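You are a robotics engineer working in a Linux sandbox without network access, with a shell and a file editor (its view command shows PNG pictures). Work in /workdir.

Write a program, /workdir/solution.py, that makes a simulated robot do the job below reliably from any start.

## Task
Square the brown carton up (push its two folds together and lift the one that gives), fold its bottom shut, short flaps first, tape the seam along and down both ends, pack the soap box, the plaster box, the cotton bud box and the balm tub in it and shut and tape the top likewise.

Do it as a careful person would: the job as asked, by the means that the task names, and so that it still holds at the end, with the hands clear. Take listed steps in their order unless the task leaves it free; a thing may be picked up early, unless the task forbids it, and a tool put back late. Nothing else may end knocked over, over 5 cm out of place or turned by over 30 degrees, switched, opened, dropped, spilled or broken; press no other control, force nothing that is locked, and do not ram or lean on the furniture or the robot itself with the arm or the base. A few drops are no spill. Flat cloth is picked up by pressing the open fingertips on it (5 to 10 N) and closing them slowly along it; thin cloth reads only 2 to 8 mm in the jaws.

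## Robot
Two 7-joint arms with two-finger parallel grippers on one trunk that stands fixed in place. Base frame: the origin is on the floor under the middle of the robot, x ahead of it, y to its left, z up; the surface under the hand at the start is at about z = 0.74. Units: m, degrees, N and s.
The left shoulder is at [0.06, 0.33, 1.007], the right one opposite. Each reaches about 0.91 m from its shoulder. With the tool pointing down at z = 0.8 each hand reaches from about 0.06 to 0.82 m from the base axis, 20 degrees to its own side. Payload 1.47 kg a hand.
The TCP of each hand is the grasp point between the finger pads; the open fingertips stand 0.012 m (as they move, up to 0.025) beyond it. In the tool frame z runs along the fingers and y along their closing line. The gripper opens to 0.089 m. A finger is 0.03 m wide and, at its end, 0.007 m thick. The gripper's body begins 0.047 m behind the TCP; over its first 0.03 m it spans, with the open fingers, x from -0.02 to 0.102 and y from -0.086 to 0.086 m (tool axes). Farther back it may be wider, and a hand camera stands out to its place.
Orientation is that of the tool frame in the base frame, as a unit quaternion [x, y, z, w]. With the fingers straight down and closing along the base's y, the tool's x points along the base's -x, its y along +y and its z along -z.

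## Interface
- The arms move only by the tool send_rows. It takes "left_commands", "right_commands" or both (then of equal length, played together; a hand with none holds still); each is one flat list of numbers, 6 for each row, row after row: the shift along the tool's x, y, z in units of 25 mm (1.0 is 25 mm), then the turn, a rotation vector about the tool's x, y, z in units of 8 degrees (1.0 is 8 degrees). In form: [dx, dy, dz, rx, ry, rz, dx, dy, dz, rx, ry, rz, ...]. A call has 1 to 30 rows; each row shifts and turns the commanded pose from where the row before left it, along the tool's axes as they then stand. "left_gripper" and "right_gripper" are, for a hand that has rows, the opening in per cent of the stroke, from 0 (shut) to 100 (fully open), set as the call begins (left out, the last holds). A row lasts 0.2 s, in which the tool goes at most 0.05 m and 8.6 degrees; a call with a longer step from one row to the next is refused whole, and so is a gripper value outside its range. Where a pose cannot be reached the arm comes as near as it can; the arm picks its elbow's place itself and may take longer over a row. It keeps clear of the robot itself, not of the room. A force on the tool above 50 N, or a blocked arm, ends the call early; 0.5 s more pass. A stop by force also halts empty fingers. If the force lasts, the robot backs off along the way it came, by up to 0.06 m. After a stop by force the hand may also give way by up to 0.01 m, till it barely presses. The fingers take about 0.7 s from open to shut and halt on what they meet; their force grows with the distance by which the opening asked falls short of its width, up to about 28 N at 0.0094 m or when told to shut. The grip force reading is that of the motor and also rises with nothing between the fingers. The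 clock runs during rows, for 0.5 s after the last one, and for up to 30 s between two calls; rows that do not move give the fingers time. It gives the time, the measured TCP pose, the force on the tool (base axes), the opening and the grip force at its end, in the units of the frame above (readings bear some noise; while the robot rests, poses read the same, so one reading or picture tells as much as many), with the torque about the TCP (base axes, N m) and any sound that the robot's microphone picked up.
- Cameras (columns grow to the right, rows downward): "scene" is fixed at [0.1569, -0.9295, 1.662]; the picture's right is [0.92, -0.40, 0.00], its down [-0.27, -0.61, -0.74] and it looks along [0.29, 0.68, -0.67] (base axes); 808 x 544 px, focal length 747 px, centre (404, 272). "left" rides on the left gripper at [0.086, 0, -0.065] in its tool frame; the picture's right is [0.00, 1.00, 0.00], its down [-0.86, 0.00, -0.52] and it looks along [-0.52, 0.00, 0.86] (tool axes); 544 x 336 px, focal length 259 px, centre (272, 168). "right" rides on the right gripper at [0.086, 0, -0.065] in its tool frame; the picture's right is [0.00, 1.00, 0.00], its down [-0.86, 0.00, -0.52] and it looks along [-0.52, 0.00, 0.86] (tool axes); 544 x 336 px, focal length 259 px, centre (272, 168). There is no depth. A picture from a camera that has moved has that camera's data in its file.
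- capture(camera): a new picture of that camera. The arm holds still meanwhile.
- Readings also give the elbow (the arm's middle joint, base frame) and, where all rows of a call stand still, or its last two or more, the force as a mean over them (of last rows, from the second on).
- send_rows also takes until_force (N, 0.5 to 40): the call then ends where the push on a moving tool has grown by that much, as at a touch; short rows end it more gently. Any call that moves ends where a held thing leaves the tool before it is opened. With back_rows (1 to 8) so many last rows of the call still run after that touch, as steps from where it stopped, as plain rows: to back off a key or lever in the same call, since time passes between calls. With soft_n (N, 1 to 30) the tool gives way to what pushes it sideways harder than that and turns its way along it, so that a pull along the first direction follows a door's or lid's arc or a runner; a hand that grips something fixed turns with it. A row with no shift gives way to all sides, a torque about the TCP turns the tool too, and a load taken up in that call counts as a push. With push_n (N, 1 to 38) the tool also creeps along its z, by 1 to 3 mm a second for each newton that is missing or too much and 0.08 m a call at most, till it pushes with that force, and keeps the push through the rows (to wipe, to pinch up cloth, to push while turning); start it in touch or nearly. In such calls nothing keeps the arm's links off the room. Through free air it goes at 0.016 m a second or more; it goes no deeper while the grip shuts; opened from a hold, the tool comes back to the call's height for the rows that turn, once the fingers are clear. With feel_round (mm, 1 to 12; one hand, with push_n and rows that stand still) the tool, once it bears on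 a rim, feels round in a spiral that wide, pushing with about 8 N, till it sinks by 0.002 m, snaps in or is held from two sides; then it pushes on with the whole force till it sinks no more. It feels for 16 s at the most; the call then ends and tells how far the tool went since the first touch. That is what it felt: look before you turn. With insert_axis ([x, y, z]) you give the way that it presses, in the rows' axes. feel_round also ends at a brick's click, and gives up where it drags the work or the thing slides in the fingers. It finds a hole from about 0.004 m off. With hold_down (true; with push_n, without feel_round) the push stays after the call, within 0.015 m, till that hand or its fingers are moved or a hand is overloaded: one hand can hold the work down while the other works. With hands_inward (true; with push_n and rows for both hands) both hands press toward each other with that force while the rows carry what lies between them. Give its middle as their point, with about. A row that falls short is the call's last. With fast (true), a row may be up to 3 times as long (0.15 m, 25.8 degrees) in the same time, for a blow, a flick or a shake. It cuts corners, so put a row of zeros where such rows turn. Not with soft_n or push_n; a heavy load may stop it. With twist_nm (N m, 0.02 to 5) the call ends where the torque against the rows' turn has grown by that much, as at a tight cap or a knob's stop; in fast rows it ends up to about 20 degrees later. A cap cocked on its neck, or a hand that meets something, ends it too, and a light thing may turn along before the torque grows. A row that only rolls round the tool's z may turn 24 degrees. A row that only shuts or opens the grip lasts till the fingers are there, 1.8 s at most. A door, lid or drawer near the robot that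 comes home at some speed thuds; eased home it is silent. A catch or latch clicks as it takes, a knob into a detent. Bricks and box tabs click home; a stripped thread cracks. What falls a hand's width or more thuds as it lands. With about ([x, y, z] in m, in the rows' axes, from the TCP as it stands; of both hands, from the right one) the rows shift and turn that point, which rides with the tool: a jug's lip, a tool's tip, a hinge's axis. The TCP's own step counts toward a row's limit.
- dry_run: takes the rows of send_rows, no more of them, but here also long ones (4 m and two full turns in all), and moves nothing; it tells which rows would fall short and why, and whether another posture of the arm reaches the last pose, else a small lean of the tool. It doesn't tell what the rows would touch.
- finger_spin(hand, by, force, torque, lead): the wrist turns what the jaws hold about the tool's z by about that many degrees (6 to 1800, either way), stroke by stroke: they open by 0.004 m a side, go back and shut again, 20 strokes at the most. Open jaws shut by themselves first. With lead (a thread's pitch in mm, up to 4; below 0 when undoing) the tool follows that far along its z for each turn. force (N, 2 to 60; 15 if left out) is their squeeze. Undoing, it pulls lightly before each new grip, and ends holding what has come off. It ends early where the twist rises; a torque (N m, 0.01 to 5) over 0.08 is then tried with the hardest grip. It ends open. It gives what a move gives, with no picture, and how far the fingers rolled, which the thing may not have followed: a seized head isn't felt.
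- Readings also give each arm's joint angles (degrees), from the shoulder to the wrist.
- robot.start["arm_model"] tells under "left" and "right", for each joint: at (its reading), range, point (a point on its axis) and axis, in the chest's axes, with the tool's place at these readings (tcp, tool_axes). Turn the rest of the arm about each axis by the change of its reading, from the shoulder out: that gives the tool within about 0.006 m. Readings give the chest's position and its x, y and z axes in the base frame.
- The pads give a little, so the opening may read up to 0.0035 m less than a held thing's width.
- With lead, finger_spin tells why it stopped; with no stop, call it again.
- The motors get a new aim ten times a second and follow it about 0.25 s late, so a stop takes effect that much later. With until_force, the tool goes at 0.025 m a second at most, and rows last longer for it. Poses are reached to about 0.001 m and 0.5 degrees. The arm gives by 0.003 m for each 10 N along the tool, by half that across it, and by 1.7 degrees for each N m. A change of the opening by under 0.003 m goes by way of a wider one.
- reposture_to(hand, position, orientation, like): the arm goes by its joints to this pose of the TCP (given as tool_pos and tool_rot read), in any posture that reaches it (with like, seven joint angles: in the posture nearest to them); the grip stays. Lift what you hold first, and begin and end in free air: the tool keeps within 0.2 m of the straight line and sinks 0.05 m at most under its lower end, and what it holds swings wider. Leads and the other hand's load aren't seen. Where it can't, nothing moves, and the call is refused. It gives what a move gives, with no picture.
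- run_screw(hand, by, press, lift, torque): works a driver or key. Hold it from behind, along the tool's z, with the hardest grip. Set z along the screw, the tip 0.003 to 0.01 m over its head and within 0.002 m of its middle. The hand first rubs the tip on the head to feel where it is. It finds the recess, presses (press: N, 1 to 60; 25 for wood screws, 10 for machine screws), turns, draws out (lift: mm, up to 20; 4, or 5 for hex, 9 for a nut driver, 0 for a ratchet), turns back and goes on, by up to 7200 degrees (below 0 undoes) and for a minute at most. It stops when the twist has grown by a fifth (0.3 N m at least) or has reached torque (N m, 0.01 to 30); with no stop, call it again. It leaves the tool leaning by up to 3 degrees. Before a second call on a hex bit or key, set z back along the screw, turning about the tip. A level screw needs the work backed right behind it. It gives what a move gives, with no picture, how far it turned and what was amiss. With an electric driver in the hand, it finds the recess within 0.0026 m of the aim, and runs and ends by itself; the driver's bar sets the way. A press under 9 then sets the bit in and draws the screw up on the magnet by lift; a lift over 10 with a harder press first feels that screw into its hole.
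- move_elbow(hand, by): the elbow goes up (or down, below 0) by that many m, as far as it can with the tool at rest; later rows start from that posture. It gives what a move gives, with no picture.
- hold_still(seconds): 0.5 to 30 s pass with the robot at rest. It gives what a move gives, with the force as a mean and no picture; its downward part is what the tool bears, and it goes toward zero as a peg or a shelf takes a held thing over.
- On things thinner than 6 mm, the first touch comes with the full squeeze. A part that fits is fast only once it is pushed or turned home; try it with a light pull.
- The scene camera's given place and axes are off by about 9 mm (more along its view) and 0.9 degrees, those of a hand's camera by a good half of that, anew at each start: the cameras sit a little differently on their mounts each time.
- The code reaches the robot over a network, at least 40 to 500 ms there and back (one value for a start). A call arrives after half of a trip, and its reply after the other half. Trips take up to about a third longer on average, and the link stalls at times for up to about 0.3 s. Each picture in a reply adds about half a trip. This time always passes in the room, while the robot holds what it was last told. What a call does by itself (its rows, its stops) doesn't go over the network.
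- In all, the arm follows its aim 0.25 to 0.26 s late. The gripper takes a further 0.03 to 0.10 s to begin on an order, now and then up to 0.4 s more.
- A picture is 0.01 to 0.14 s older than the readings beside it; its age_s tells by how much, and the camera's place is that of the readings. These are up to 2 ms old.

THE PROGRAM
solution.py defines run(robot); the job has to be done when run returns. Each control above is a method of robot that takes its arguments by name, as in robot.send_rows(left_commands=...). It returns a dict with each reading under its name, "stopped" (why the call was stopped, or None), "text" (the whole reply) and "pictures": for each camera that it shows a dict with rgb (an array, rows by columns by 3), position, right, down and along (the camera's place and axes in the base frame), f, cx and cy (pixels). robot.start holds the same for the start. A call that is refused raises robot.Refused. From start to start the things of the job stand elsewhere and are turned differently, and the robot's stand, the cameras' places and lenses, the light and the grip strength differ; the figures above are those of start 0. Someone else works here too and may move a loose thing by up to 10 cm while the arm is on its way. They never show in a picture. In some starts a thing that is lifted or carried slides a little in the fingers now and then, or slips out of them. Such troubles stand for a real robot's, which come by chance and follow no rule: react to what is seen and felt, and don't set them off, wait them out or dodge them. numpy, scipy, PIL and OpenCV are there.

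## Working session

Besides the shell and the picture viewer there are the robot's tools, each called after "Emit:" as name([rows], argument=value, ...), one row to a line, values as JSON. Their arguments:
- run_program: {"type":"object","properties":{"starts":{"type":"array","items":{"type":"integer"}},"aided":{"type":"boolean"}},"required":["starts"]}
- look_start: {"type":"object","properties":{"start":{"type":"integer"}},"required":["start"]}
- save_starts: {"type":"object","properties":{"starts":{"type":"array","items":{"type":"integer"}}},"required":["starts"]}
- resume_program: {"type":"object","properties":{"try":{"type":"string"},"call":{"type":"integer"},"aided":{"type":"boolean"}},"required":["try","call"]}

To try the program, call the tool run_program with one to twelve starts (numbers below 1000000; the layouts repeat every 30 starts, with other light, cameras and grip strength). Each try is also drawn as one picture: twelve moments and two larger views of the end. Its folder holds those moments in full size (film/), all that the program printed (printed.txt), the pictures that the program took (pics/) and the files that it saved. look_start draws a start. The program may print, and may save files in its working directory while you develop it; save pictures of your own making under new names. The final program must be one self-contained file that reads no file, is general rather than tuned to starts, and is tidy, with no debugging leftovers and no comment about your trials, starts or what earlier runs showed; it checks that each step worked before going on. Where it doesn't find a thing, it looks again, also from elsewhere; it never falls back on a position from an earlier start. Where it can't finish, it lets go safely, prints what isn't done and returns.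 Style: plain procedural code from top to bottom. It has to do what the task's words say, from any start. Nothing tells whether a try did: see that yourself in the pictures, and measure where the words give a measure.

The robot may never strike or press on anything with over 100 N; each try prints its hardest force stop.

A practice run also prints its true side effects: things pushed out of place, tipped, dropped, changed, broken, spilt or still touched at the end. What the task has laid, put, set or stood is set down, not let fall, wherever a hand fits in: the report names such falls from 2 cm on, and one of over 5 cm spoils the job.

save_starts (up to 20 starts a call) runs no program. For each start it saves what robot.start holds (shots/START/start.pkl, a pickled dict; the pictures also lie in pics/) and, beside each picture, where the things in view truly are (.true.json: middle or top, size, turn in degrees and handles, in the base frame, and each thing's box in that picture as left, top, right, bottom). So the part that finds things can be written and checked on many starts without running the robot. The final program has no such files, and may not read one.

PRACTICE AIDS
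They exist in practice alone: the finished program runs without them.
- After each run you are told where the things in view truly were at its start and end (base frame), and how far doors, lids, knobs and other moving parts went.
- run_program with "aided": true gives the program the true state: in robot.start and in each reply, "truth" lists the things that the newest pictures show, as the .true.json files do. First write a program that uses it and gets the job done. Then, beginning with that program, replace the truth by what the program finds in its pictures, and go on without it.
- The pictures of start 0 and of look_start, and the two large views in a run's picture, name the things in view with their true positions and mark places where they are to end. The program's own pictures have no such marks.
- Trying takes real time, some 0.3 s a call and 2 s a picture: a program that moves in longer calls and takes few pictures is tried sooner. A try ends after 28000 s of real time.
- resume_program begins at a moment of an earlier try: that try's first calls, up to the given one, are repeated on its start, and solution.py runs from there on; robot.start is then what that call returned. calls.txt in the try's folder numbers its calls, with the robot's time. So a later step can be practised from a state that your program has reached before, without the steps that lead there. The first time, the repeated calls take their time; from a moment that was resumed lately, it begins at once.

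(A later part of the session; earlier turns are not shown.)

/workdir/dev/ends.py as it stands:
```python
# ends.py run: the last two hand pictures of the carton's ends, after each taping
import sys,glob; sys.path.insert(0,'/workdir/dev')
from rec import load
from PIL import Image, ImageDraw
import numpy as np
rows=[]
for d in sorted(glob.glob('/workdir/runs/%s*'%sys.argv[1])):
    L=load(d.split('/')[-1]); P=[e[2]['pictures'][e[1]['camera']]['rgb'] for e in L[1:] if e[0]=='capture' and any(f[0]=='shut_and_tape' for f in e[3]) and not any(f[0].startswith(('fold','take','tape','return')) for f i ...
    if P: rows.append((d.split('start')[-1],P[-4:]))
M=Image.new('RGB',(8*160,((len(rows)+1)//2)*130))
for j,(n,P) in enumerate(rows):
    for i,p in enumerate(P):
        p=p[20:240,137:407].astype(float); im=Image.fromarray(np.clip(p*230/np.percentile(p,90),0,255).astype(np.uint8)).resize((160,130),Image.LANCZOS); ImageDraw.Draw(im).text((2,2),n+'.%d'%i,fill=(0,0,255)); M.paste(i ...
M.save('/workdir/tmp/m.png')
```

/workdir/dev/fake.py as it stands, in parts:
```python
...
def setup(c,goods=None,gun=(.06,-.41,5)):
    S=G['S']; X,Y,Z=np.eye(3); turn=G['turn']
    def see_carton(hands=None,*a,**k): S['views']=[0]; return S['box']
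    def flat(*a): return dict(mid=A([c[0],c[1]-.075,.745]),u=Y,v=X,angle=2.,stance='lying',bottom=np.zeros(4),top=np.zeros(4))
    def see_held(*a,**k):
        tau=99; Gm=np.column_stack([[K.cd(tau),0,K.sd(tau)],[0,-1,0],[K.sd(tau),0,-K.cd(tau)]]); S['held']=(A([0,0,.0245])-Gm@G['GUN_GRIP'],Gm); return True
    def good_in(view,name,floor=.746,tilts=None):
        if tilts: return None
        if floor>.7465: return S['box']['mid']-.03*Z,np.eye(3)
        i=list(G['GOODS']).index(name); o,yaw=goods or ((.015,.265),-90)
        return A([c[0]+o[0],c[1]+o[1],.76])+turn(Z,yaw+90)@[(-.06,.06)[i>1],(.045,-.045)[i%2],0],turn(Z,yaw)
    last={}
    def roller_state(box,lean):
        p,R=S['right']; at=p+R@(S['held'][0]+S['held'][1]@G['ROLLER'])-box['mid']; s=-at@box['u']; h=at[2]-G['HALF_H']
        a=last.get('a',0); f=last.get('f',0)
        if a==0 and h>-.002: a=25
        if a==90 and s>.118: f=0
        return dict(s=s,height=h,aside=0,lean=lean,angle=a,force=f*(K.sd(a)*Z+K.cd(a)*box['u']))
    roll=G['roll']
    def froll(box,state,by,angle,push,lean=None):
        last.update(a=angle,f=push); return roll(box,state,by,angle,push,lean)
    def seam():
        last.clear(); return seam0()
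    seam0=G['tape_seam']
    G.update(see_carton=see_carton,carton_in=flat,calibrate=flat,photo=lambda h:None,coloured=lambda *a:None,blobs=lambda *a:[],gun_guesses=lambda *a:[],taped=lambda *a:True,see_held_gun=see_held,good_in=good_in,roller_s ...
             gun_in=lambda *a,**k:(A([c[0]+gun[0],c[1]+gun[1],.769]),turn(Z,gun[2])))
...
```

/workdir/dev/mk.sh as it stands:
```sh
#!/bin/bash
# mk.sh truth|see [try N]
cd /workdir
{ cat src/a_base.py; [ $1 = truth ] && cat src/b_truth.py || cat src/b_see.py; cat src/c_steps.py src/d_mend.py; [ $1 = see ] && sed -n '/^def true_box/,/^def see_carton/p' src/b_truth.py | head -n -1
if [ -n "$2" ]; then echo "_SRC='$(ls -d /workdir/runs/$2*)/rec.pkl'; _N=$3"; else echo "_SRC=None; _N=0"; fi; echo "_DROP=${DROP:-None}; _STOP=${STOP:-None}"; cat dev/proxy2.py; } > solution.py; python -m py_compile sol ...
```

```bash
cd /workdir; sed -i 's/taped=lambda \*a:True,/taped=lambda *a:True,far_flap_down=lambda *a:True,/' dev/fake.py; OMP_NUM_THREADS=1 timeout 500 python dev/fake.py 0.571 -0.055 0.9 2>&1 | tail -3; tail -c 300 solution.py | head -3; python dev/ends.py 069
```

```text
(0.571, -0.055) time 904 calls 453
   tape_seam:463 bo rsing=39
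   tape_seam:470 up lsing=40
N+2: raise _End()
        return r
    globals()[_STOP]=_stop
```

View /workdir/tmp/m.png

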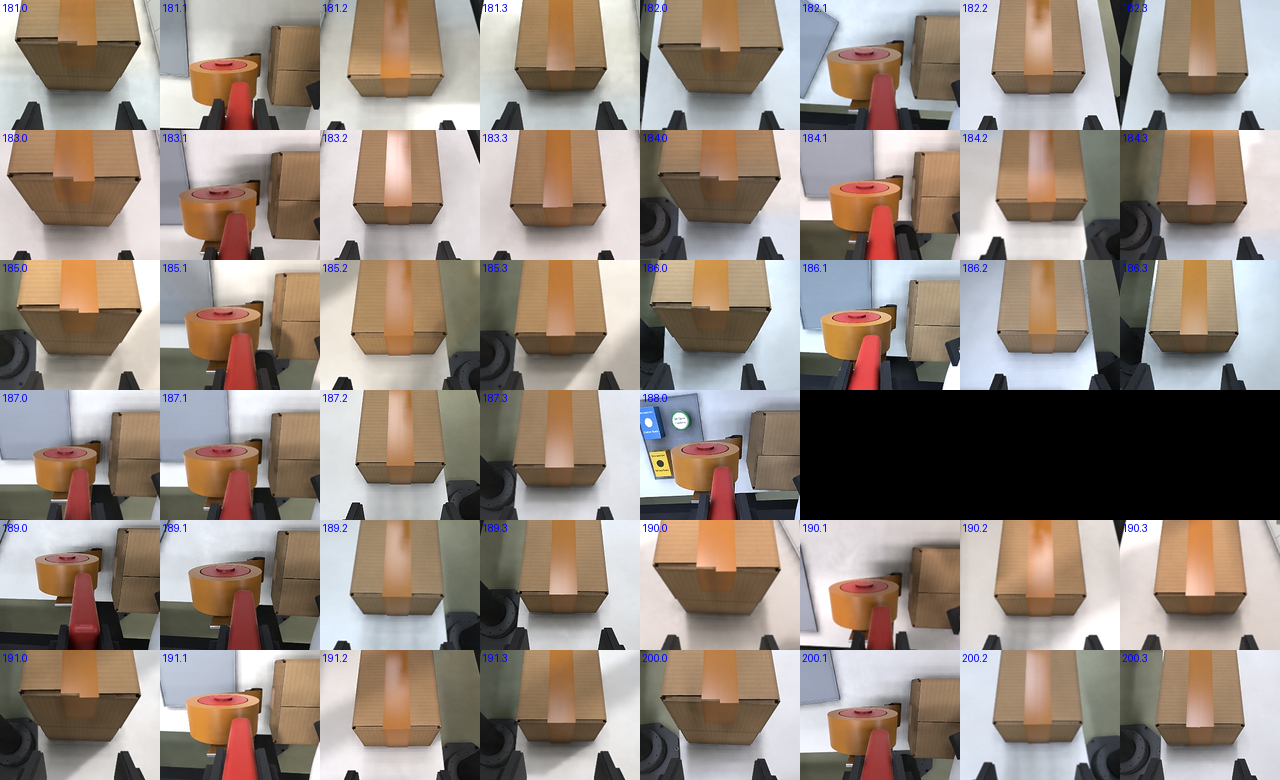

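```bash
cd /workdir; sed -n '186,192p' runs/069_start188/calls.txt | cut -c1-120; STOP="'fetch_gun'" bash dev/mk.sh see 069_start188 189; grep -n "_N+170" dev/proxy2.py
```

```text
186 401.5 s reposture_to
187 403.2 s reposture_to
188 405.1 s send_rows
189 405.3 s capture
190 410.7 s reposture_to
191 412.2 s reposture_to
192 414.1 s reposture_to
41:            if _STOP and s.i>_N+170: raise _End()
```

Emit:
resume_program(try="069_start188", call=189, aided=true)

```text
start 188: the program ran to its end; ended at 691 s after 111 calls; force stops 0; side effects: none; picture: runs/070_start188/film.png
truly, at the start (base frame, m): brown carton middle [0.421, -0.055, 0.742], turned -90.0 degrees; soap box middle [0.374, 0.255, 0.761], turned -90.0 degrees; brown carton inside top [0.376, -0.055, 0.818], turned -90.0 degrees; plaster box middle [0.374, 0.165, 0.759], turned -90.0 degrees; cotton bud box middle [0.496, 0.255, 0.763], turned -90.0 degrees; balm tub middle [0.496, 0.165, 0.762], turned -90.0 degrees; brown carton back wall middle [0.421, -0.205, 0.751], turned to 178.0 degrees (shut 90.0, open 0.0); brown carton back top flap middle [0.51, -0.205, 0.751], turned to 0.0 degrees (shut 90.0, open 0.0); brown carton back bottom flap middle [0.332, -0.205, 0.751], turned to 0.0 degrees (shut 90.0, open 0.0); brown carton left wall middle [0.421, -0.02, 0.748], turned to 2.0 degrees (shut 90.0, open 0.0); brown carton front top flap middle [0.51, -0.055, 0.742], turned to 0.0 degrees (shut 90.0, open 0.0); brown carton front bottom flap middle [0.332, -0.055, 0.742], turned to 0.0 degrees (shut 90.0, open 0.0); brown carton left top flap middle [0.506, -0.02, 0.748], turned to 0.0 degrees (shut 90.0, open 0.0); brown carton left bottom flap middle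 [0.336, -0.02, 0.748], turned to 0.0 degrees (shut 90.0, open 0.0); goods board middle [0.436, 0.21, 0.744], turned -90.0 degrees; leaflet middle [0.713, -0.127, 0.873], turned -87.0 degrees
truly, at the end (base frame, m): brown carton middle [0.322, -0.091, 0.866], turned -93.0 degrees; soap box middle [0.374, 0.255, 0.761], turned -90.0 degrees; brown carton inside top [0.399, -0.095, 0.911], turned -93.0 degrees; plaster box middle [0.374, 0.165, 0.759], turned -90.0 degrees; cotton bud box middle [0.496, 0.255, 0.763], turned -90.0 degrees; balm tub middle [0.496, 0.165, 0.762], turned -90.0 degrees; red tape gun middle [0.438, -0.445, 0.769], turned -1.0 degrees; brown carton right wall middle [0.393, -0.21, 0.866], turned to 87.4 degrees (shut 90.0, open 0.0); brown carton right bottom flap middle [0.396, -0.172, 0.913], turned to 90.0 degrees (shut 90.0, open 0.0); goods board middle [0.436, 0.21, 0.744], turned -90.0 degrees; brown carton right top flap middle [0.392, -0.209, 0.782], turned to 1.5 degrees (shut 90.0, open 0.0)
truly, parts that move: brown carton back wall turns from 90 (shut) to 0 (open) degrees: 178 at the start, 45 to 178 on the way, 92.6 at the end; brown carton back top flap turns from 90 (shut) to 0 (open) degrees: 0 at the start, 0 to 5.3 on the way, 1 at the end; brown carton back bottom flap turns from 90 (shut) to 0 (open) degrees: 0 at the start, 0 to 90.3 on the way, 90.3 at the end; brown carton left wall turns from 90 (shut) to 0 (open) degrees: 2 at the start, 2 to 135 on the way, 87.4 at the end; brown carton front top flap turns from 90 (shut) to 0 (open) degrees: 0 at the start, -2.8 to 0.7 on the way, 0.7 at the end; brown carton front bottom flap turns from 90 (shut) to 0 (open) degrees: 0 at the start, 0 to 90.3 on the way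, 90.3 at the end; brown carton left top flap turns from 90 (shut) to 0 (open) degrees: 0 at the start, 0 to 0 on the way, 0 at the end; brown carton left bottom flap turns from 90 (shut) to 0 (open) degrees: 0 at the start, 0 to 142.7 on the way, 90 at the end
#179 Trouble: a thing slipped out of the right hand
stopped early
calls 300
```

```bash
cd /workdir; rm -rf old/src_070; cp -r src old/src_070; bash dev/mk.sh see; tail -40 solution.py | grep -n "_SRC=\|_DROP=" ; grep -n "^_SRC\|^_DROP" solution.py
```

```text
1613:_SRC=None; _N=0
1614:_DROP=None; _STOP=None
```

Emit:
run_program(starts=[192,193,194,195,196,197,198,199,201,202,203,204], aided=true)

```text
start 192: the program ran to its end; ended at 1010 s after 505 calls; force stops 0; side effects: none; picture: runs/071_start192/film.png
truly, at the start (base frame, m): brown carton middle [0.471, -0.005, 0.742], turned -90.0 degrees; soap box middle [0.424, 0.305, 0.761], turned -90.0 degrees; brown carton inside top [0.426, -0.005, 0.818], turned -90.0 degrees; plaster box middle [0.424, 0.215, 0.759], turned -90.0 degrees; cotton bud box middle [0.546, 0.305, 0.763], turned -90.0 degrees; balm tub middle [0.546, 0.215, 0.762], turned -90.0 degrees; brown carton back wall middle [0.471, -0.155, 0.751], turned to 178.0 degrees (shut 90.0, open 0.0); brown carton back bottom flap middle [0.382, -0.155, 0.751], turned to 0.0 degrees (shut 90.0, open 0.0); brown carton right wall middle [0.471, -0.19, 0.744], turned to 2.0 degrees (shut 90.0, open 0.0); brown carton back top flap middle [0.56, -0.155, 0.751], turned to 0.0 degrees (shut 90.0, open 0.0); brown carton front bottom flap middle [0.382, -0.005, 0.742], turned to 0.0 degrees (shut 90.0, open 0.0); brown carton left wall middle [0.471, 0.03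, 0.748], turned to 2.0 degrees (shut 90.0, open 0.0); brown carton left bottom flap middle [0.386, 0.03, 0.748], turned to 0.0 degrees (shut 90.0, open 0.0); brown carton front top flap middle [0.56, -0.005, 0.742], turned to 0.0 degrees (shut 90.0, open 0.0); brown carton left top flap middle [0.556, 0.03, 0.748], turned to 0.0 degrees (shut 90.0, open 0.0); goods board middle [0.486, 0.26, 0.744], turned -90.0 degrees
truly, at the end (base frame, m): brown carton middle [0.494, -0.085, 0.792], turned -90.0 degrees; brown carton right top flap middle [0.418, -0.159, 0.839], turned to 90.0 degrees (shut 90.0, open 0.0); brown carton left top flap middle [0.417, -0.012, 0.839], turned to 90.0 degrees (shut 90.0, open 0.0); brown carton right wall middle [0.418, -0.197, 0.792], turned to 89.9 degrees (shut 90.0, open 0.0); brown carton left wall middle [0.417, 0.027, 0.792], turned to 89.9 degrees (shut 90.0, open 0.0); brown carton back top flap middle [0.379, -0.086, 0.843], turned to 90.3 degrees (shut 90.0, open 0.0); brown carton front top flap middle [0.456, -0.085, 0.843], turned to 90.3 degrees (shut 90.0, open 0.0); goods board middle [0.486, 0.26, 0.744], turned -90.0 degrees; brown carton back wall middle [0.341, -0.086, 0.792], turned to 90.1 degrees (shut 90.0, open 0.0); red tape gun middle [0.594, -0.429, 0.769], turned 17.0 degrees
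truly, parts that move: brown carton back wall turns from 90 (shut) to 0 (open) degrees: 178 at the start, 45 to 178 on the way, 90.1 at the end; brown carton back bottom flap turns from 90 (shut) to 0 (open) degrees: 0 at the start, 0 to 90.3 on the way, 90 at the end; brown carton right wall turns from 90 (shut) to 0 (open) degrees: 2 at the start, 2 to 135 on the way, 89.9 at the end; brown carton back top flap turns from 90 (shut) to 0 (open) degrees: 0 at the start, -3.5 to 90.3 on the way, 90.3 at the end; brown carton front bottom flap turns from 90 (shut) to 0 (open) degrees: 0 at the start, 0 to 90.3 on the way, 90 at the end; brown carton left wall turns from 90 (shut) to 0 (open) degrees: 2 at the start, 2 to 135 on the way, 89.9 at the end; brown carton left bottom flap turns from 90 (shut) to 0 (open) degrees: 0 at the start, 0 to 141.7 on the way, 89.7 at the end; brown carton front top flap turns from 90 (shut) to 0 (open) degrees: 0 at the start, -3.1 to 90.3 on the way, 90.3 at the end
calls 505

start 193: the program ran to its end; ended at 1079 s after 509 calls; force stops 0; side effects: none; picture: runs/071_start193/film.png
truly, at the start (base frame, m): brown carton middle [0.571, -0.055, 0.742], turned -90.0 degrees; soap box middle [0.524, 0.255, 0.761], turned -90.0 degrees; brown carton inside top [0.526, -0.055, 0.818], turned -90.0 degrees; plaster box middle [0.524, 0.165, 0.759], turned -90.0 degrees; cotton bud box middle [0.646, 0.255, 0.763], turned -90.0 degrees; balm tub middle [0.646, 0.165, 0.762], turned -90.0 degrees; brown carton back wall middle [0.571, -0.205, 0.751], turned to 178.0 degrees (shut 90.0, open 0.0); brown carton back top flap middle [0.66, -0.205, 0.751], turned to 0.0 degrees (shut 90.0, open 0.0);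 brown carton back bottom flap middle [0.482, -0.205, 0.751], turned to 0.0 degrees (shut 90.0, open 0.0); goods board middle [0.586, 0.21, 0.744], turned -90.0 degrees; red tape gun middle [0.653, -0.452, 0.769], turned -4.0 degrees; brown carton front top flap middle [0.66, -0.055, 0.742], turned to 0.0 degrees (shut 90.0, open 0.0); brown carton front bottom flap middle [0.482, -0.055, 0.742], turned to 0.0 degrees (shut 90.0, open 0.0); brown carton left wall middle [0.571, -0.02, 0.748], turned to 2.0 degrees (shut 90.0, open 0.0); brown carton left top flap middle [0.656, -0.02, 0.748], turned to 0.0 degrees (shut 90.0, open 0.0); brown carton left bottom flap middle [0.486, -0.02, 0.748], turned to 0.0 degrees (shut 90.0, open 0.0)
truly, at the end (base frame, m): brown carton middle [0.559, -0.084, 0.792], turned -90.0 degrees; brown carton right top flap middle [0.482, -0.158, 0.839], turned to 90.0 degrees (shut 90.0, open 0.0); brown carton left top flap middle [0.483, -0.011, 0.839], turned to 90.0 degrees (shut 90.0, open 0.0); brown carton right wall middle [0.481, -0.196, 0.792], turned to 89.5 degrees (shut 90.0, open 0.0); brown carton left wall middle [0.483, 0.027, 0.792], turned to 89.5 degrees (shut 90.0, open 0.0); goods board middle [0.586, 0.21, 0.744], turned -90.0 degrees; brown carton back top flap middle [0.444, -0.085, 0.843], turned to 90.3 degrees (shut 90.0, open 0.0); brown carton front top flap middle [0.521, -0.084, 0.843], turned to 90.3 degrees (shut 90.0, open 0.0); brown carton back wall middle [0.405, -0.085, 0.792], turned to 90.5 degrees (shut 90.0, open 0.0); red tape gun middle [0.64, -0.452, 0.769], turned -4.0 degrees
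truly, parts that move: brown carton back wall turns from 90 (shut) to 0 (open) degrees: 178 at the start, 45 to 178 on the way, 90.5 at the end; brown carton back top flap turns from 90 (shut) to 0 (open) degrees: 0 at the start, -3.5 to 90.3 on the way, 90.3 at the end; brown carton back bottom flap turns from 90 (shut) to 0 (open) degrees: 0 at the start, 0 to 90.3 on the way, 90 at the end; brown carton front top flap turns from 90 (shut) to 0 (open) degrees: 0 at the start, -2.7 to 90.3 on the way, 90.3 at the end; brown carton front bottom flap turns from 90 (shut) to 0 (open) degrees: 0 at the start, 0 to 90.3 on the way, 90 at the end; brown carton left wall turns from 90 (shut) to 0 (open) degrees: 2 at the start, 2 to 135 on the way, 89.5 at the end; brown carton left top flap turns from 90 (shut) to 0 (open) degrees: 0 at the start, 0 to 136.4 on the way, 90 at the end; brown carton left bottom flap turns from 90 (shut) to 0 (open) degrees: 0 at the start, 0 to 142.8 on the way, 89.7 at the end
calls 509

start 194: the program ran to its end; ended at 1110 s after 505 calls; force stops 0; side effects: none; picture: runs/071_start194/film.png
truly, at the start (base frame, m): brown carton middle [0.471, -0.055, 0.742], turned -90.0 degrees; soap box middle [0.424, 0.255, 0.761], turned -90.0 degrees; brown carton inside top [0.426, -0.055, 0.818], turned -90.0 degrees; plaster box middle [0.424, 0.165, 0.759], turned -90.0 degrees; cotton bud box middle [0.546, 0.255, 0.763], turned -90.0 degrees; balm tub middle [0.546, 0.165, 0.762], turned -90.0 degrees; brown carton left bottom flap middle [0.386, -0.02, 0.748], turned to 0.0 degrees (shut 90.0, open 0.0); brown carton front bottom flap middle [0.382, -0.055, 0.742], turned to 0.0 degrees (shut 90.0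, open 0.0); goods board middle [0.486, 0.21, 0.744], turned -90.0 degrees; brown carton left wall middle [0.471, -0.02, 0.748], turned to 2.0 degrees (shut 90.0, open 0.0); brown carton back bottom flap middle [0.382, -0.205, 0.751], turned to 0.0 degrees (shut 90.0, open 0.0); brown carton back wall middle [0.471, -0.205, 0.751], turned to 178.0 degrees (shut 90.0, open 0.0); brown carton right bottom flap middle [0.386, -0.24, 0.744], turned to -0.0 degrees (shut 90.0, open 0.0); brown carton left top flap middle [0.556, -0.02, 0.748], turned to 0.0 degrees (shut 90.0, open 0.0); brown carton front top flap middle [0.56, -0.055, 0.742], turned to 0.0 degrees (shut 90.0, open 0.0); brown carton right wall middle [0.471, -0.24, 0.744], turned to 2.0 degrees (shut 90.0, open 0.0)
truly, at the end (base frame, m): brown carton middle [0.487, -0.094, 0.792], turned -93.0 degrees; brown carton right top flap middle [0.407, -0.164, 0.839], turned to 90.0 degrees (shut 90.0, open 0.0); brown carton left top flap middle [0.414, -0.017, 0.839], turned to 90.0 degrees (shut 90.0, open 0.0); brown carton right wall middle [0.405, -0.203, 0.792], turned to 89.6 degrees (shut 90.0, open 0.0); brown carton left wall middle [0.416, 0.021, 0.792], turned to 89.6 degrees (shut 90.0, open 0.0); goods board middle [0.486, 0.21, 0.744], turned -90.0 degrees; brown carton back top flap middle [0.372, -0.089, 0.843], turned to 90.3 degrees (shut 90.0, open 0.0); brown carton front top flap middle [0.449, -0.092, 0.843], turned to 90.3 degrees (shut 90.0, open 0.0); red tape gun middle [0.484, -0.447, 0.769], turned -9.0 degrees; brown carton back wall middle [0.334, -0.088, 0.792], turned to 90.4 degrees (shut 90.0, open 0.0)
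truly, parts that move: brown carton left bottom flap turns from 90 (shut) to 0 (open) degrees: 0 at the start, 0 to 141.5 on the way, 89.7 at the end; brown carton front bottom flap turns from 90 (shut) to 0 (open) degrees: 0 at the start, 0 to 90.3 on the way, 90 at the end; brown carton left wall turns from 90 (shut) to 0 (open) degrees: 2 at the start, 2 to 135 on the way, 89.6 at the end; brown carton back bottom flap turns from 90 (shut) to 0 (open) degrees: 0 at the start, 0 to 90.3 on the way, 90 at the end; brown carton back wall turns from 90 (shut) to 0 (open) degrees: 178 at the start, 45 to 178 on the way, 90.4 at the end; brown carton right bottom flap turns from 90 (shut) to 0 (open) degrees: -0 at the start, -0 to 142.4 on the way, 89.7 at the end; brown carton left top flap turns from 90 (shut) to 0 (open) degrees: 0 at the start, 0 to 137.1 on the way, 90 at the end; brown carton front top flap turns from 90 (shut) to 0 (open) degrees: 0 at the start, -3 to 90.3 on the way, 90.3 at the end
calls 505

start 195: the program ran to its end; ended at 1202 s after 508 calls; force stops 0; side effects: none; picture: runs/071_start195/film.png
truly, at the start (base frame, m): brown carton middle [0.471, -0.055, 0.742], turned -90.0 degrees; soap box middle [0.424, 0.255, 0.761], turned -90.0 degrees; brown carton inside top [0.426, -0.055, 0.818], turned -90.0 degrees; plaster box middle [0.424, 0.165, 0.759], turned -90.0 degrees; cotton bud box middle [0.546, 0.255, 0.763], turned -90.0 degrees; balm tub middle [0.546, 0.165, 0.762], turned -90.0 degrees; goods board middle [0.486, 0.21, 0.744], turned -90.0 degrees; brown carton back wall middle [0.471, -0.205, 0.751], turned to 178.0 degrees (shut 90.0, open 0.0); brown carton back bottom flap middle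 [0.382, -0.205, 0.751], turned to 0.0 degrees (shut 90.0, open 0.0); brown carton left wall middle [0.471, -0.02, 0.748], turned to 2.0 degrees (shut 90.0, open 0.0); brown carton front bottom flap middle [0.382, -0.055, 0.742], turned to 0.0 degrees (shut 90.0, open 0.0); brown carton left bottom flap middle [0.386, -0.02, 0.748], turned to 0.0 degrees (shut 90.0, open 0.0); brown carton right wall middle [0.471, -0.24, 0.744], turned to 2.0 degrees (shut 90.0, open 0.0); brown carton back top flap middle [0.56, -0.205, 0.751], turned to 0.0 degrees (shut 90.0, open 0.0); brown carton right bottom flap middle [0.386, -0.24, 0.744], turned to -0.0 degrees (shut 90.0, open 0.0); brown carton front top flap middle [0.56, -0.055, 0.742], turned to 0.0 degrees (shut 90.0, open 0.0)
truly, at the end (base frame, m): brown carton middle [0.488, -0.087, 0.792], turned -91.0 degrees; brown carton right top flap middle [0.41, -0.16, 0.839], turned to 90.0 degrees (shut 90.0, open 0.0); brown carton left top flap middle [0.412, -0.013, 0.839], turned to 90.0 degrees (shut 90.0, open 0.0); brown carton right wall middle [0.41, -0.198, 0.792], turned to 89.7 degrees (shut 90.0, open 0.0); brown carton left wall middle [0.413, 0.025, 0.792], turned to 89.7 degrees (shut 90.0, open 0.0); goods board middle [0.486, 0.21, 0.744], turned -90.0 degrees; brown carton back top flap middle [0.372, -0.086, 0.843], turned to 90.3 degrees (shut 90.0, open 0.0); brown carton front top flap middle [0.45, -0.087, 0.843], turned to 90.3 degrees (shut 90.0, open 0.0); brown carton back wall middle [0.334, -0.086, 0.792], turned to 90.3 degrees (shut 90.0, open 0.0); red tape gun middle [0.565, -0.472, 0.769], turned 0.0 degrees
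truly, parts that move: brown carton back wall turns from 90 (shut) to 0 (open) degrees: 178 at the start, 45 to 178 on the way, 90.3 at the end; brown carton back bottom flap turns from 90 (shut) to 0 (open) degrees: 0 at the start, 0 to 90.3 on the way, 90 at the end; brown carton left wall turns from 90 (shut) to 0 (open) degrees: 2 at the start, 2 to 135 on the way, 89.7 at the end; brown carton front bottom flap turns from 90 (shut) to 0 (open) degrees: 0 at the start, 0 to 90.3 on the way, 90 at the end; brown carton left bottom flap turns from 90 (shut) to 0 (open) degrees: 0 at the start, 0 to 142.2 on the way, 89.7 at the end; brown carton right wall turns from 90 (shut) to 0 (open) degrees: 2 at the start, 2 to 135 on the way, 89.7 at the end; brown carton back top flap turns from 90 (shut) to 0 (open) degrees: 0 at the start, -3.3 to 90.3 on the way, 90.3 at the end; brown carton right bottom flap turns from 90 (shut) to 0 (open) degrees: -0 at the start, -0 to 141.8 on the way, 89.7 at the end
calls 508

start 196: the program ran to its end; ended at 1212 s after 519 calls; force stops 0; side effects: none; picture: runs/071_start196/film.png
truly, at the start (base frame, m): brown carton middle [0.471, -0.055, 0.742], turned -90.0 degrees; soap box middle [0.424, 0.255, 0.761], turned -90.0 degrees; brown carton inside top [0.426, -0.055, 0.818], turned -90.0 degrees; plaster box middle [0.424, 0.165, 0.759], turned -90.0 degrees; cotton bud box middle [0.546, 0.255, 0.763], turned -90.0 degrees; balm tub middle [0.546, 0.165, 0.762], turned -90.0 degrees; brown carton back wall middle [0.471, -0.205, 0.751], turned to 178.0 degrees (shut 90.0, open 0.0); brown carton back bottom flap middle [0.382, -0.205, 0.751], turned to 0.0 degrees (shut 90.0, open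 0.0); brown carton left wall middle [0.471, -0.02, 0.748], turned to 2.0 degrees (shut 90.0, open 0.0); brown carton front bottom flap middle [0.382, -0.055, 0.742], turned to 0.0 degrees (shut 90.0, open 0.0); brown carton left bottom flap middle [0.386, -0.02, 0.748], turned to 0.0 degrees (shut 90.0, open 0.0); goods board middle [0.486, 0.21, 0.744], turned -90.0 degrees; brown carton right wall middle [0.471, -0.24, 0.744], turned to 2.0 degrees (shut 90.0, open 0.0); brown carton back top flap middle [0.56, -0.205, 0.751], turned to 0.0 degrees (shut 90.0, open 0.0); brown carton right bottom flap middle [0.386, -0.24, 0.744], turned to -0.0 degrees (shut 90.0, open 0.0); brown carton front top flap middle [0.56, -0.055, 0.742], turned to 0.0 degrees (shut 90.0, open 0.0)
truly, at the end (base frame, m): brown carton middle [0.484, -0.083, 0.792], turned -89.0 degrees; brown carton right top flap middle [0.408, -0.158, 0.839], turned to 90.0 degrees (shut 90.0, open 0.0); brown carton left top flap middle [0.406, -0.01, 0.839], turned to 90.0 degrees (shut 90.0, open 0.0); brown carton right wall middle [0.409, -0.196, 0.792], turned to 89.9 degrees (shut 90.0, open 0.0); brown carton left wall middle [0.405, 0.028, 0.792], turned to 89.9 degrees (shut 90.0, open 0.0); goods board middle [0.486, 0.21, 0.744], turned -90.0 degrees; brown carton back top flap middle [0.368, -0.085, 0.843], turned to 90.3 degrees (shut 90.0, open 0.0); brown carton front top flap middle [0.445, -0.083, 0.843], turned to 90.3 degrees (shut 90.0, open 0.0); brown carton back wall middle [0.33, -0.085, 0.792], turned to 90.1 degrees (shut 90.0, open 0.0); red tape gun middle [0.597, -0.436, 0.769], turned 2.0 degrees
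truly, parts that move: brown carton back wall turns from 90 (shut) to 0 (open) degrees: 178 at the start, 45 to 178 on the way, 90.1 at the end; brown carton back bottom flap turns from 90 (shut) to 0 (open) degrees: 0 at the start, 0 to 90.3 on the way, 90 at the end; brown carton left wall turns from 90 (shut) to 0 (open) degrees: 2 at the start, 2 to 135 on the way, 89.9 at the end; brown carton front bottom flap turns from 90 (shut) to 0 (open) degrees: 0 at the start, 0 to 90.3 on the way, 90 at the end; brown carton left bottom flap turns from 90 (shut) to 0 (open) degrees: 0 at the start, 0 to 140.9 on the way, 89.7 at the end; brown carton right wall turns from 90 (shut) to 0 (open) degrees: 2 at the start, 2 to 135 on the way, 89.9 at the end; brown carton back top flap turns from 90 (shut) to 0 (open) degrees: 0 at the start, -3.4 to 90.3 on the way, 90.3 at the end; brown carton right bottom flap turns from 90 (shut) to 0 (open) degrees: -0 at the start, -0 to 142.8 on the way, 89.7 at the end
calls 519

start 197: the program ran to its end; ended at 1274 s after 585 calls; force stops 0; side effects: none; picture: runs/071_start197/film.png
truly, at the start (base frame, m): brown carton middle [0.471, 0.045, 0.742], turned -90.0 degrees; soap box middle [0.424, 0.355, 0.761], turned -90.0 degrees; brown carton inside top [0.426, 0.045, 0.818], turned -90.0 degrees; plaster box middle [0.424, 0.265, 0.759], turned -90.0 degrees; cotton bud box middle [0.546, 0.355, 0.763], turned -90.0 degrees; balm tub middle [0.546, 0.265, 0.762], turned -90.0 degrees; brown carton back wall middle [0.471, -0.105, 0.751], turned to 178.0 degrees (shut 90.0, open 0.0); brown carton back bottom flap middle [0.382, -0.105, 0.751], turned to 0.0 degrees (shut 90.0, open 0.0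); brown carton left wall middle [0.471, 0.08, 0.748], turned to 2.0 degrees (shut 90.0, open 0.0); brown carton back top flap middle [0.56, -0.105, 0.751], turned to 0.0 degrees (shut 90.0, open 0.0); brown carton front bottom flap middle [0.382, 0.045, 0.742], turned to 0.0 degrees (shut 90.0, open 0.0); brown carton left bottom flap middle [0.386, 0.08, 0.748], turned to 0.0 degrees (shut 90.0, open 0.0); brown carton front top flap middle [0.56, 0.045, 0.742], turned to 0.0 degrees (shut 90.0, open 0.0); brown carton left top flap middle [0.556, 0.08, 0.748], turned to 0.0 degrees (shut 90.0, open 0.0); goods board middle [0.486, 0.31, 0.744], turned -90.0 degrees; red tape gun middle [0.547, -0.346, 0.769], turned 3.0 degrees
truly, at the end (base frame, m): brown carton middle [0.482, -0.087, 0.792], turned -90.0 degrees; brown carton right top flap middle [0.405, -0.161, 0.839], turned to 90.0 degrees (shut 90.0, open 0.0); brown carton left top flap middle [0.406, -0.013, 0.839], turned to 90.0 degrees (shut 90.0, open 0.0); brown carton right wall middle [0.404, -0.199, 0.792], turned to 89.8 degrees (shut 90.0, open 0.0); brown carton left wall middle [0.406, 0.025, 0.792], turned to 89.8 degrees (shut 90.0, open 0.0); brown carton back top flap middle [0.367, -0.087, 0.843], turned to 90.3 degrees (shut 90.0, open 0.0); brown carton front top flap middle [0.444, -0.087, 0.843], turned to 90.3 degrees (shut 90.0, open 0.0); red tape gun middle [0.542, -0.347, 0.769], turned 1.0 degrees; goods board middle [0.486, 0.31, 0.744], turned -90.0 degrees; brown carton back wall middle [0.329, -0.087, 0.792], turned to 90.2 degrees (shut 90.0, open 0.0)
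truly, parts that move: brown carton back wall turns from 90 (shut) to 0 (open) degrees: 178 at the start, 45 to 178 on the way, 90.2 at the end; brown carton back bottom flap turns from 90 (shut) to 0 (open) degrees: 0 at the start, -1.4 to 90.3 on the way, 90 at the end; brown carton left wall turns from 90 (shut) to 0 (open) degrees: 2 at the start, 2 to 135 on the way, 89.8 at the end; brown carton back top flap turns from 90 (shut) to 0 (open) degrees: 0 at the start, -3.6 to 90.3 on the way, 90.3 at the end; brown carton front bottom flap turns from 90 (shut) to 0 (open) degrees: 0 at the start, -1.5 to 90.3 on the way, 90 at the end; brown carton left bottom flap turns from 90 (shut) to 0 (open) degrees: 0 at the start, 0 to 142.6 on the way, 89.7 at the end; brown carton front top flap turns from 90 (shut) to 0 (open) degrees: 0 at the start, -3.2 to 90.3 on the way, 90.3 at the end; brown carton left top flap turns from 90 (shut) to 0 (open) degrees: 0 at the start, 0 to 137.2 on the way, 90 at the end
#109 Trouble: a thing slipped out of the right hand
calls 585

start 198: the program ran to its end; ended at 1035 s after 503 calls; force stops 0; side effects: none; picture: runs/071_start198/film.png
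truly, at the start (base frame, m): brown carton middle [0.421, -0.055, 0.742], turned -90.0 degrees; soap box middle [0.374, 0.255, 0.761], turned -90.0 degrees; brown carton inside top [0.376, -0.055, 0.818], turned -90.0 degrees; plaster box middle [0.374, 0.165, 0.759], turned -90.0 degrees; cotton bud box middle [0.496, 0.255, 0.763], turned -90.0 degrees; balm tub middle [0.496, 0.165, 0.762], turned -90.0 degrees; brown carton back wall middle [0.421, -0.205, 0.751], turned to 178.0 degrees (shut 90.0, open 0.0); brown carton back top flap middle [0.51, -0.205, 0.751], turned to 0.0 degrees (shut 90.0, open 0.0); brown carton back bottom flap middle [0.332, -0.205, 0.751], turned to 0.0 degrees (shut 90.0, open 0.0); brown carton left wall middle [0.421, -0.02, 0.748], turned to 2.0 degrees (shut 90.0, open 0.0); brown carton front top flap middle [0.51, -0.055, 0.742], turned to 0.0 degrees (shut 90.0, open 0.0); brown carton left top flap middle [0.506, -0.02, 0.748], turned to 0.0 degrees (shut 90.0, open 0.0); brown carton front bottom flap middle [0.332, -0.055, 0.742], turned to 0.0 degrees (shut 90.0, open 0.0); brown carton left bottom flap middle [0.336, -0.02, 0.748], turned to 0.0 degrees (shut 90.0, open 0.0); goods board middle [0.436, 0.21, 0.744], turned -90.0 degrees; leaflet middle [0.778, -0.119, 0.873], turned -98.0 degrees
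truly, at the end (base frame, m): brown carton middle [0.483, -0.089, 0.792], turned -92.0 degrees; brown carton right top flap middle [0.403, -0.16, 0.839], turned to 90.0 degrees (shut 90.0, open 0.0); brown carton left top flap middle [0.409, -0.012, 0.839], turned to 90.0 degrees (shut 90.0, open 0.0); brown carton right wall middle [0.401, -0.198, 0.792], turned to 89.4 degrees (shut 90.0, open 0.0); brown carton left wall middle [0.411, 0.026, 0.792], turned to 89.4 degrees (shut 90.0, open 0.0); goods board middle [0.436, 0.21, 0.744], turned -90.0 degrees; brown carton back top flap middle [0.367, -0.085, 0.843], turned to 90.3 degrees (shut 90.0, open 0.0); brown carton front top flap middle [0.445, -0.087, 0.843], turned to 90.3 degrees (shut 90.0, open 0.0); red tape gun middle [0.513, -0.454, 0.769], turned 3.0 degrees; brown carton back wall middle [0.329, -0.083, 0.792], turned to 90.6 degrees (shut 90.0, open 0.0); leaflet middle [0.778, -0.119, 0.873], turned -98.0 degrees
truly, parts that move: brown carton back wall turns from 90 (shut) to 0 (open) degrees: 178 at the start, 45 to 178 on the way, 90.6 at the end; brown carton back top flap turns from 90 (shut) to 0 (open) degrees: 0 at the start, -3.2 to 90.3 on the way, 90.3 at the end; brown carton back bottom flap turns from 90 (shut) to 0 (open) degrees: 0 at the start, 0 to 90.3 on the way, 90 at the end; brown carton left wall turns from 90 (shut) to 0 (open) degrees: 2 at the start, 2 to 135 on the way, 89.4 at the end; brown carton front top flap turns from 90 (shut) to 0 (open) degrees: 0 at the start, -2.3 to 90.3 on the way, 90.3 at the end; brown carton left top flap turns from 90 (shut) to 0 (open) degrees: 0 at the start, 0 to 136.2 on the way, 90 at the end; brown carton front bottom flap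 turns from 90 (shut) to 0 (open) degrees: 0 at the start, 0 to 90.3 on the way, 90 at the end; brown carton left bottom flap turns from 90 (shut) to 0 (open) degrees: 0 at the start, 0 to 141.3 on the way, 89.7 at the end
calls 503

start 199: the program ran to its end; ended at 1096 s after 555 calls; force stops 0; side effects: none; picture: runs/071_start199/film.png
truly, at the start (base frame, m): brown carton middle [0.421, -0.055, 0.742], turned -90.0 degrees; soap box middle [0.374, 0.255, 0.761], turned -90.0 degrees; brown carton inside top [0.376, -0.055, 0.818], turned -90.0 degrees; cotton bud box middle [0.496, 0.255, 0.763], turned -90.0 degrees; balm tub middle [0.496, 0.165, 0.762], turned -90.0 degrees; brown carton back top flap middle [0.51, -0.205, 0.751], turned to 0.0 degrees (shut 90.0, open 0.0); brown carton back wall middle [0.421, -0.205, 0.751], turned to 178.0 degrees (shut 90.0, open 0.0); leaflet middle [0.764, -0.199, 0.873], turned -97.0 degrees; brown carton front top flap middle [0.51, -0.055, 0.742], turned to 0.0 degrees (shut 90.0, open 0.0); goods board middle [0.436, 0.21, 0.744], turned -90.0 degrees; brown carton left top flap middle [0.506, -0.02, 0.748], turned to 0.0 degrees (shut 90.0, open 0.0); brown carton left wall middle [0.421, -0.02, 0.748], turned to 2.0 degrees (shut 90.0, open 0.0); brown carton back bottom flap middle [0.332, -0.205, 0.751], turned to 0.0 degrees (shut 90.0, open 0.0); brown carton front bottom flap middle [0.332, -0.055, 0.742], turned to 0.0 degrees (shut 90.0, open 0.0); brown carton left bottom flap middle [0.336, -0.02, 0.748], turned to 0.0 degrees (shut 90.0, open 0.0); red tape gun middle [0.433, -0.457, 0.769], turned 1.0 degrees
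truly, at the end (base frame, m): brown carton middle [0.484, -0.088, 0.792], turned -90.0 degrees; brown carton right top flap middle [0.407, -0.162, 0.839], turned to 90.0 degrees (shut 90.0, open 0.0); brown carton left top flap middle [0.408, -0.014, 0.839], turned to 90.0 degrees (shut 90.0, open 0.0); brown carton right wall middle [0.407, -0.2, 0.792], turned to 89.7 degrees (shut 90.0, open 0.0); brown carton left wall middle [0.408, 0.024, 0.792], turned to 89.7 degrees (shut 90.0, open 0.0); goods board middle [0.436, 0.21, 0.744], turned -90.0 degrees; red tape gun middle [0.422, -0.457, 0.769], turned 1.0 degrees; brown carton back top flap middle [0.369, -0.088, 0.843], turned to 90.3 degrees (shut 90.0, open 0.0); brown carton front top flap middle [0.446, -0.088, 0.843], turned to 90.3 degrees (shut 90.0, open 0.0); brown carton back wall middle [0.331, -0.088, 0.792], turned to 90.3 degrees (shut 90.0, open 0.0); leaflet middle [0.764, -0.199, 0.873], turned -97.0 degrees
truly, parts that move: brown carton back top flap turns from 90 (shut) to 0 (open) degrees: 0 at the start, -3.4 to 90.3 on the way, 90.3 at the end; brown carton back wall turns from 90 (shut) to 0 (open) degrees: 178 at the start, 45 to 178 on the way, 90.3 at the end; brown carton front top flap turns from 90 (shut) to 0 (open) degrees: 0 at the start, -2.6 to 90.3 on the way, 90.3 at the end; brown carton left top flap turns from 90 (shut) to 0 (open) degrees: 0 at the start, 0 to 138.6 on the way, 90 at the end; brown carton left wall turns from 90 (shut) to 0 (open) degrees: 2 at the start, 2 to 135 on the way, 89.7 at the end; brown carton back bottom flap turns from 90 (shut) to 0 (open) degrees: 0 at the start, 0 to 90.3 on the way, 90 at the end; brown carton front bottom flap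 turns from 90 (shut) to 0 (open) degrees: 0 at the start, 0 to 90.3 on the way, 90 at the end; brown carton left bottom flap turns from 90 (shut) to 0 (open) degrees: 0 at the start, 0 to 142 on the way, 89.7 at the end
#351 Trouble: the fingers did not get the balm tub
#412 Trouble: a short flap does not stay down
calls 555

start 201: the program ran to its end; ended at 1320 s after 574 calls; force stops 0; side effects: none; picture: runs/071_start201/film.png
truly, at the start (base frame, m): brown carton middle [0.471, -0.055, 0.742], turned -90.0 degrees; soap box middle [0.418, 0.262, 0.761], turned -88.0 degrees; brown carton inside top [0.426, -0.055, 0.818], turned -90.0 degrees; plaster box middle [0.422, 0.172, 0.759], turned -88.0 degrees; cotton bud box middle [0.54, 0.266, 0.763], turned -88.0 degrees; balm tub middle [0.544, 0.176, 0.762], turned -88.0 degrees; goods board middle [0.482, 0.219, 0.744], turned -88.0 degrees; brown carton back wall middle [0.471, -0.205, 0.751], turned to 178.0 degrees (shut 90.0, open 0.0); brown carton back bottom flap middle [0.382, -0.205, 0.751], turned to 0.0 degrees (shut 90.0, open 0.0); brown carton left wall middle [0.471, -0.02, 0.748], turned to 2.0 degrees (shut 90.0, open 0.0); brown carton front bottom flap middle [0.382, -0.055, 0.742], turned to 0.0 degrees (shut 90.0, open 0.0); brown carton left bottom flap middle [0.386, -0.02, 0.748], turned to 0.0 degrees (shut 90.0, open 0.0); brown carton back top flap middle [0.56, -0.205, 0.751], turned to 0.0 degrees (shut 90.0, open 0.0); brown carton front top flap middle [0.56, -0.055, 0.742], turned to 0.0 degrees (shut 90.0, open 0.0); brown carton left top flap middle [0.556, -0.02, 0.748], turned to 0.0 degrees (shut 90.0, open 0.0); leaflet middle [0.799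, -0.135, 0.873], turned -85.0 degrees
truly, at the end (base frame, m): brown carton middle [0.489, -0.097, 0.792], turned -95.0 degrees; brown carton right top flap middle [0.406, -0.164, 0.839], turned to 90.0 degrees (shut 90.0, open 0.0); brown carton left top flap middle [0.419, -0.017, 0.839], turned to 90.0 degrees (shut 90.0, open 0.0); brown carton right wall middle [0.403, -0.202, 0.792], turned to 89.8 degrees (shut 90.0, open 0.0); brown carton left wall middle [0.422, 0.021, 0.792], turned to 89.8 degrees (shut 90.0, open 0.0); goods board middle [0.482, 0.219, 0.744], turned -88.0 degrees; brown carton back top flap middle [0.374, -0.088, 0.843], turned to 90.3 degrees (shut 90.0, open 0.0); brown carton front top flap middle [0.451, -0.094, 0.843], turned to 90.3 degrees (shut 90.0, open 0.0); brown carton back wall middle [0.336, -0.084, 0.792], turned to 90.2 degrees (shut 90.0, open 0.0); red tape gun middle [0.578, -0.48, 0.769], turned 13.0 degrees
truly, parts that move: brown carton back wall turns from 90 (shut) to 0 (open) degrees: 178 at the start, 45 to 178 on the way, 90.2 at the end; brown carton back bottom flap turns from 90 (shut) to 0 (open) degrees: 0 at the start, 0 to 90.3 on the way, 90 at the end; brown carton left wall turns from 90 (shut) to 0 (open) degrees: 2 at the start, 2 to 135 on the way, 89.8 at the end; brown carton front bottom flap turns from 90 (shut) to 0 (open) degrees: 0 at the start, 0 to 90.3 on the way, 90 at the end; brown carton left bottom flap turns from 90 (shut) to 0 (open) degrees: 0 at the start, 0 to 140.6 on the way, 89.7 at the end; brown carton back top flap turns from 90 (shut) to 0 (open) degrees: 0 at the start, -3.3 to 90.3 on the way, 90.3 at the end; brown carton front top flap turns from 90 (shut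) to 0 (open) degrees: 0 at the start, -2.8 to 90.3 on the way, 90.3 at the end; brown carton left top flap turns from 90 (shut) to 0 (open) degrees: 0 at the start, 0 to 138 on the way, 90 at the end
#434 Trouble: the tape gun does not hang in the fingers as it should
calls 574

start 202: the program ran to its end; ended at 1263 s after 570 calls; force stops 0; side effects: none; picture: runs/071_start202/film.png
truly, at the start (base frame, m): brown carton middle [0.571, 0.045, 0.742], turned -90.0 degrees; soap box middle [0.524, 0.355, 0.761], turned -90.0 degrees; brown carton inside top [0.526, 0.045, 0.818], turned -90.0 degrees; plaster box middle [0.524, 0.265, 0.759], turned -90.0 degrees; cotton bud box middle [0.646, 0.355, 0.763], turned -90.0 degrees; balm tub middle [0.646, 0.265, 0.762], turned -90.0 degrees; brown carton back bottom flap middle [0.482, -0.105, 0.751], turned to 0.0 degrees (shut 90.0, open 0.0); brown carton back wall middle [0.571, -0.105, 0.751], turned to 178.0 degrees (shut 90.0, open 0.0); brown carton front bottom flap middle [0.482, 0.045, 0.742], turned to 0.0 degrees (shut 90.0, open 0.0); brown carton left bottom flap middle [0.486, 0.08, 0.748], turned to 0.0 degrees (shut 90.0, open 0.0); brown carton back top flap middle [0.66, -0.105, 0.751], turned to 0.0 degrees (shut 90.0, open 0.0); brown carton left wall middle [0.571, 0.08, 0.748], turned to 2.0 degrees (shut 90.0, open 0.0); goods board middle [0.586, 0.31, 0.744], turned -90.0 degrees; brown carton front top flap middle [0.66, 0.045, 0.742], turned to 0.0 degrees (shut 90.0, open 0.0); brown carton left top flap middle [0.656, 0.08, 0.748], turned to 0.0 degrees (shut 90.0, open 0.0); red tape gun middle [0.699, -0.354, 0.769], turned 6.0 degrees
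truly, at the end (base frame, m): brown carton middle [0.56, -0.089, 0.792], turned -90.0 degrees; brown carton right top flap middle [0.482, -0.162, 0.839], turned to 90.0 degrees (shut 90.0, open 0.0); brown carton left top flap middle [0.484, -0.015, 0.839], turned to 90.0 degrees (shut 90.0, open 0.0); brown carton right wall middle [0.482, -0.2, 0.792], turned to 89.8 degrees (shut 90.0, open 0.0); brown carton left wall middle [0.484, 0.024, 0.792], turned to 89.8 degrees (shut 90.0, open 0.0); brown carton back top flap middle [0.444, -0.088, 0.843], turned to 90.3 degrees (shut 90.0, open 0.0); brown carton front top flap middle [0.522, -0.088, 0.843], turned to 90.3 degrees (shut 90.0, open 0.0); brown carton back wall middle [0.406, -0.088, 0.792], turned to 90.2 degrees (shut 90.0, open 0.0); goods board middle [0.586, 0.31, 0.744], turned -90.0 degrees; red tape gun middle [0.696, -0.356, 0.769], turned 6.0 degrees; leaflet middle [0.852, -0.021, 0.873], turned -89.0 degrees
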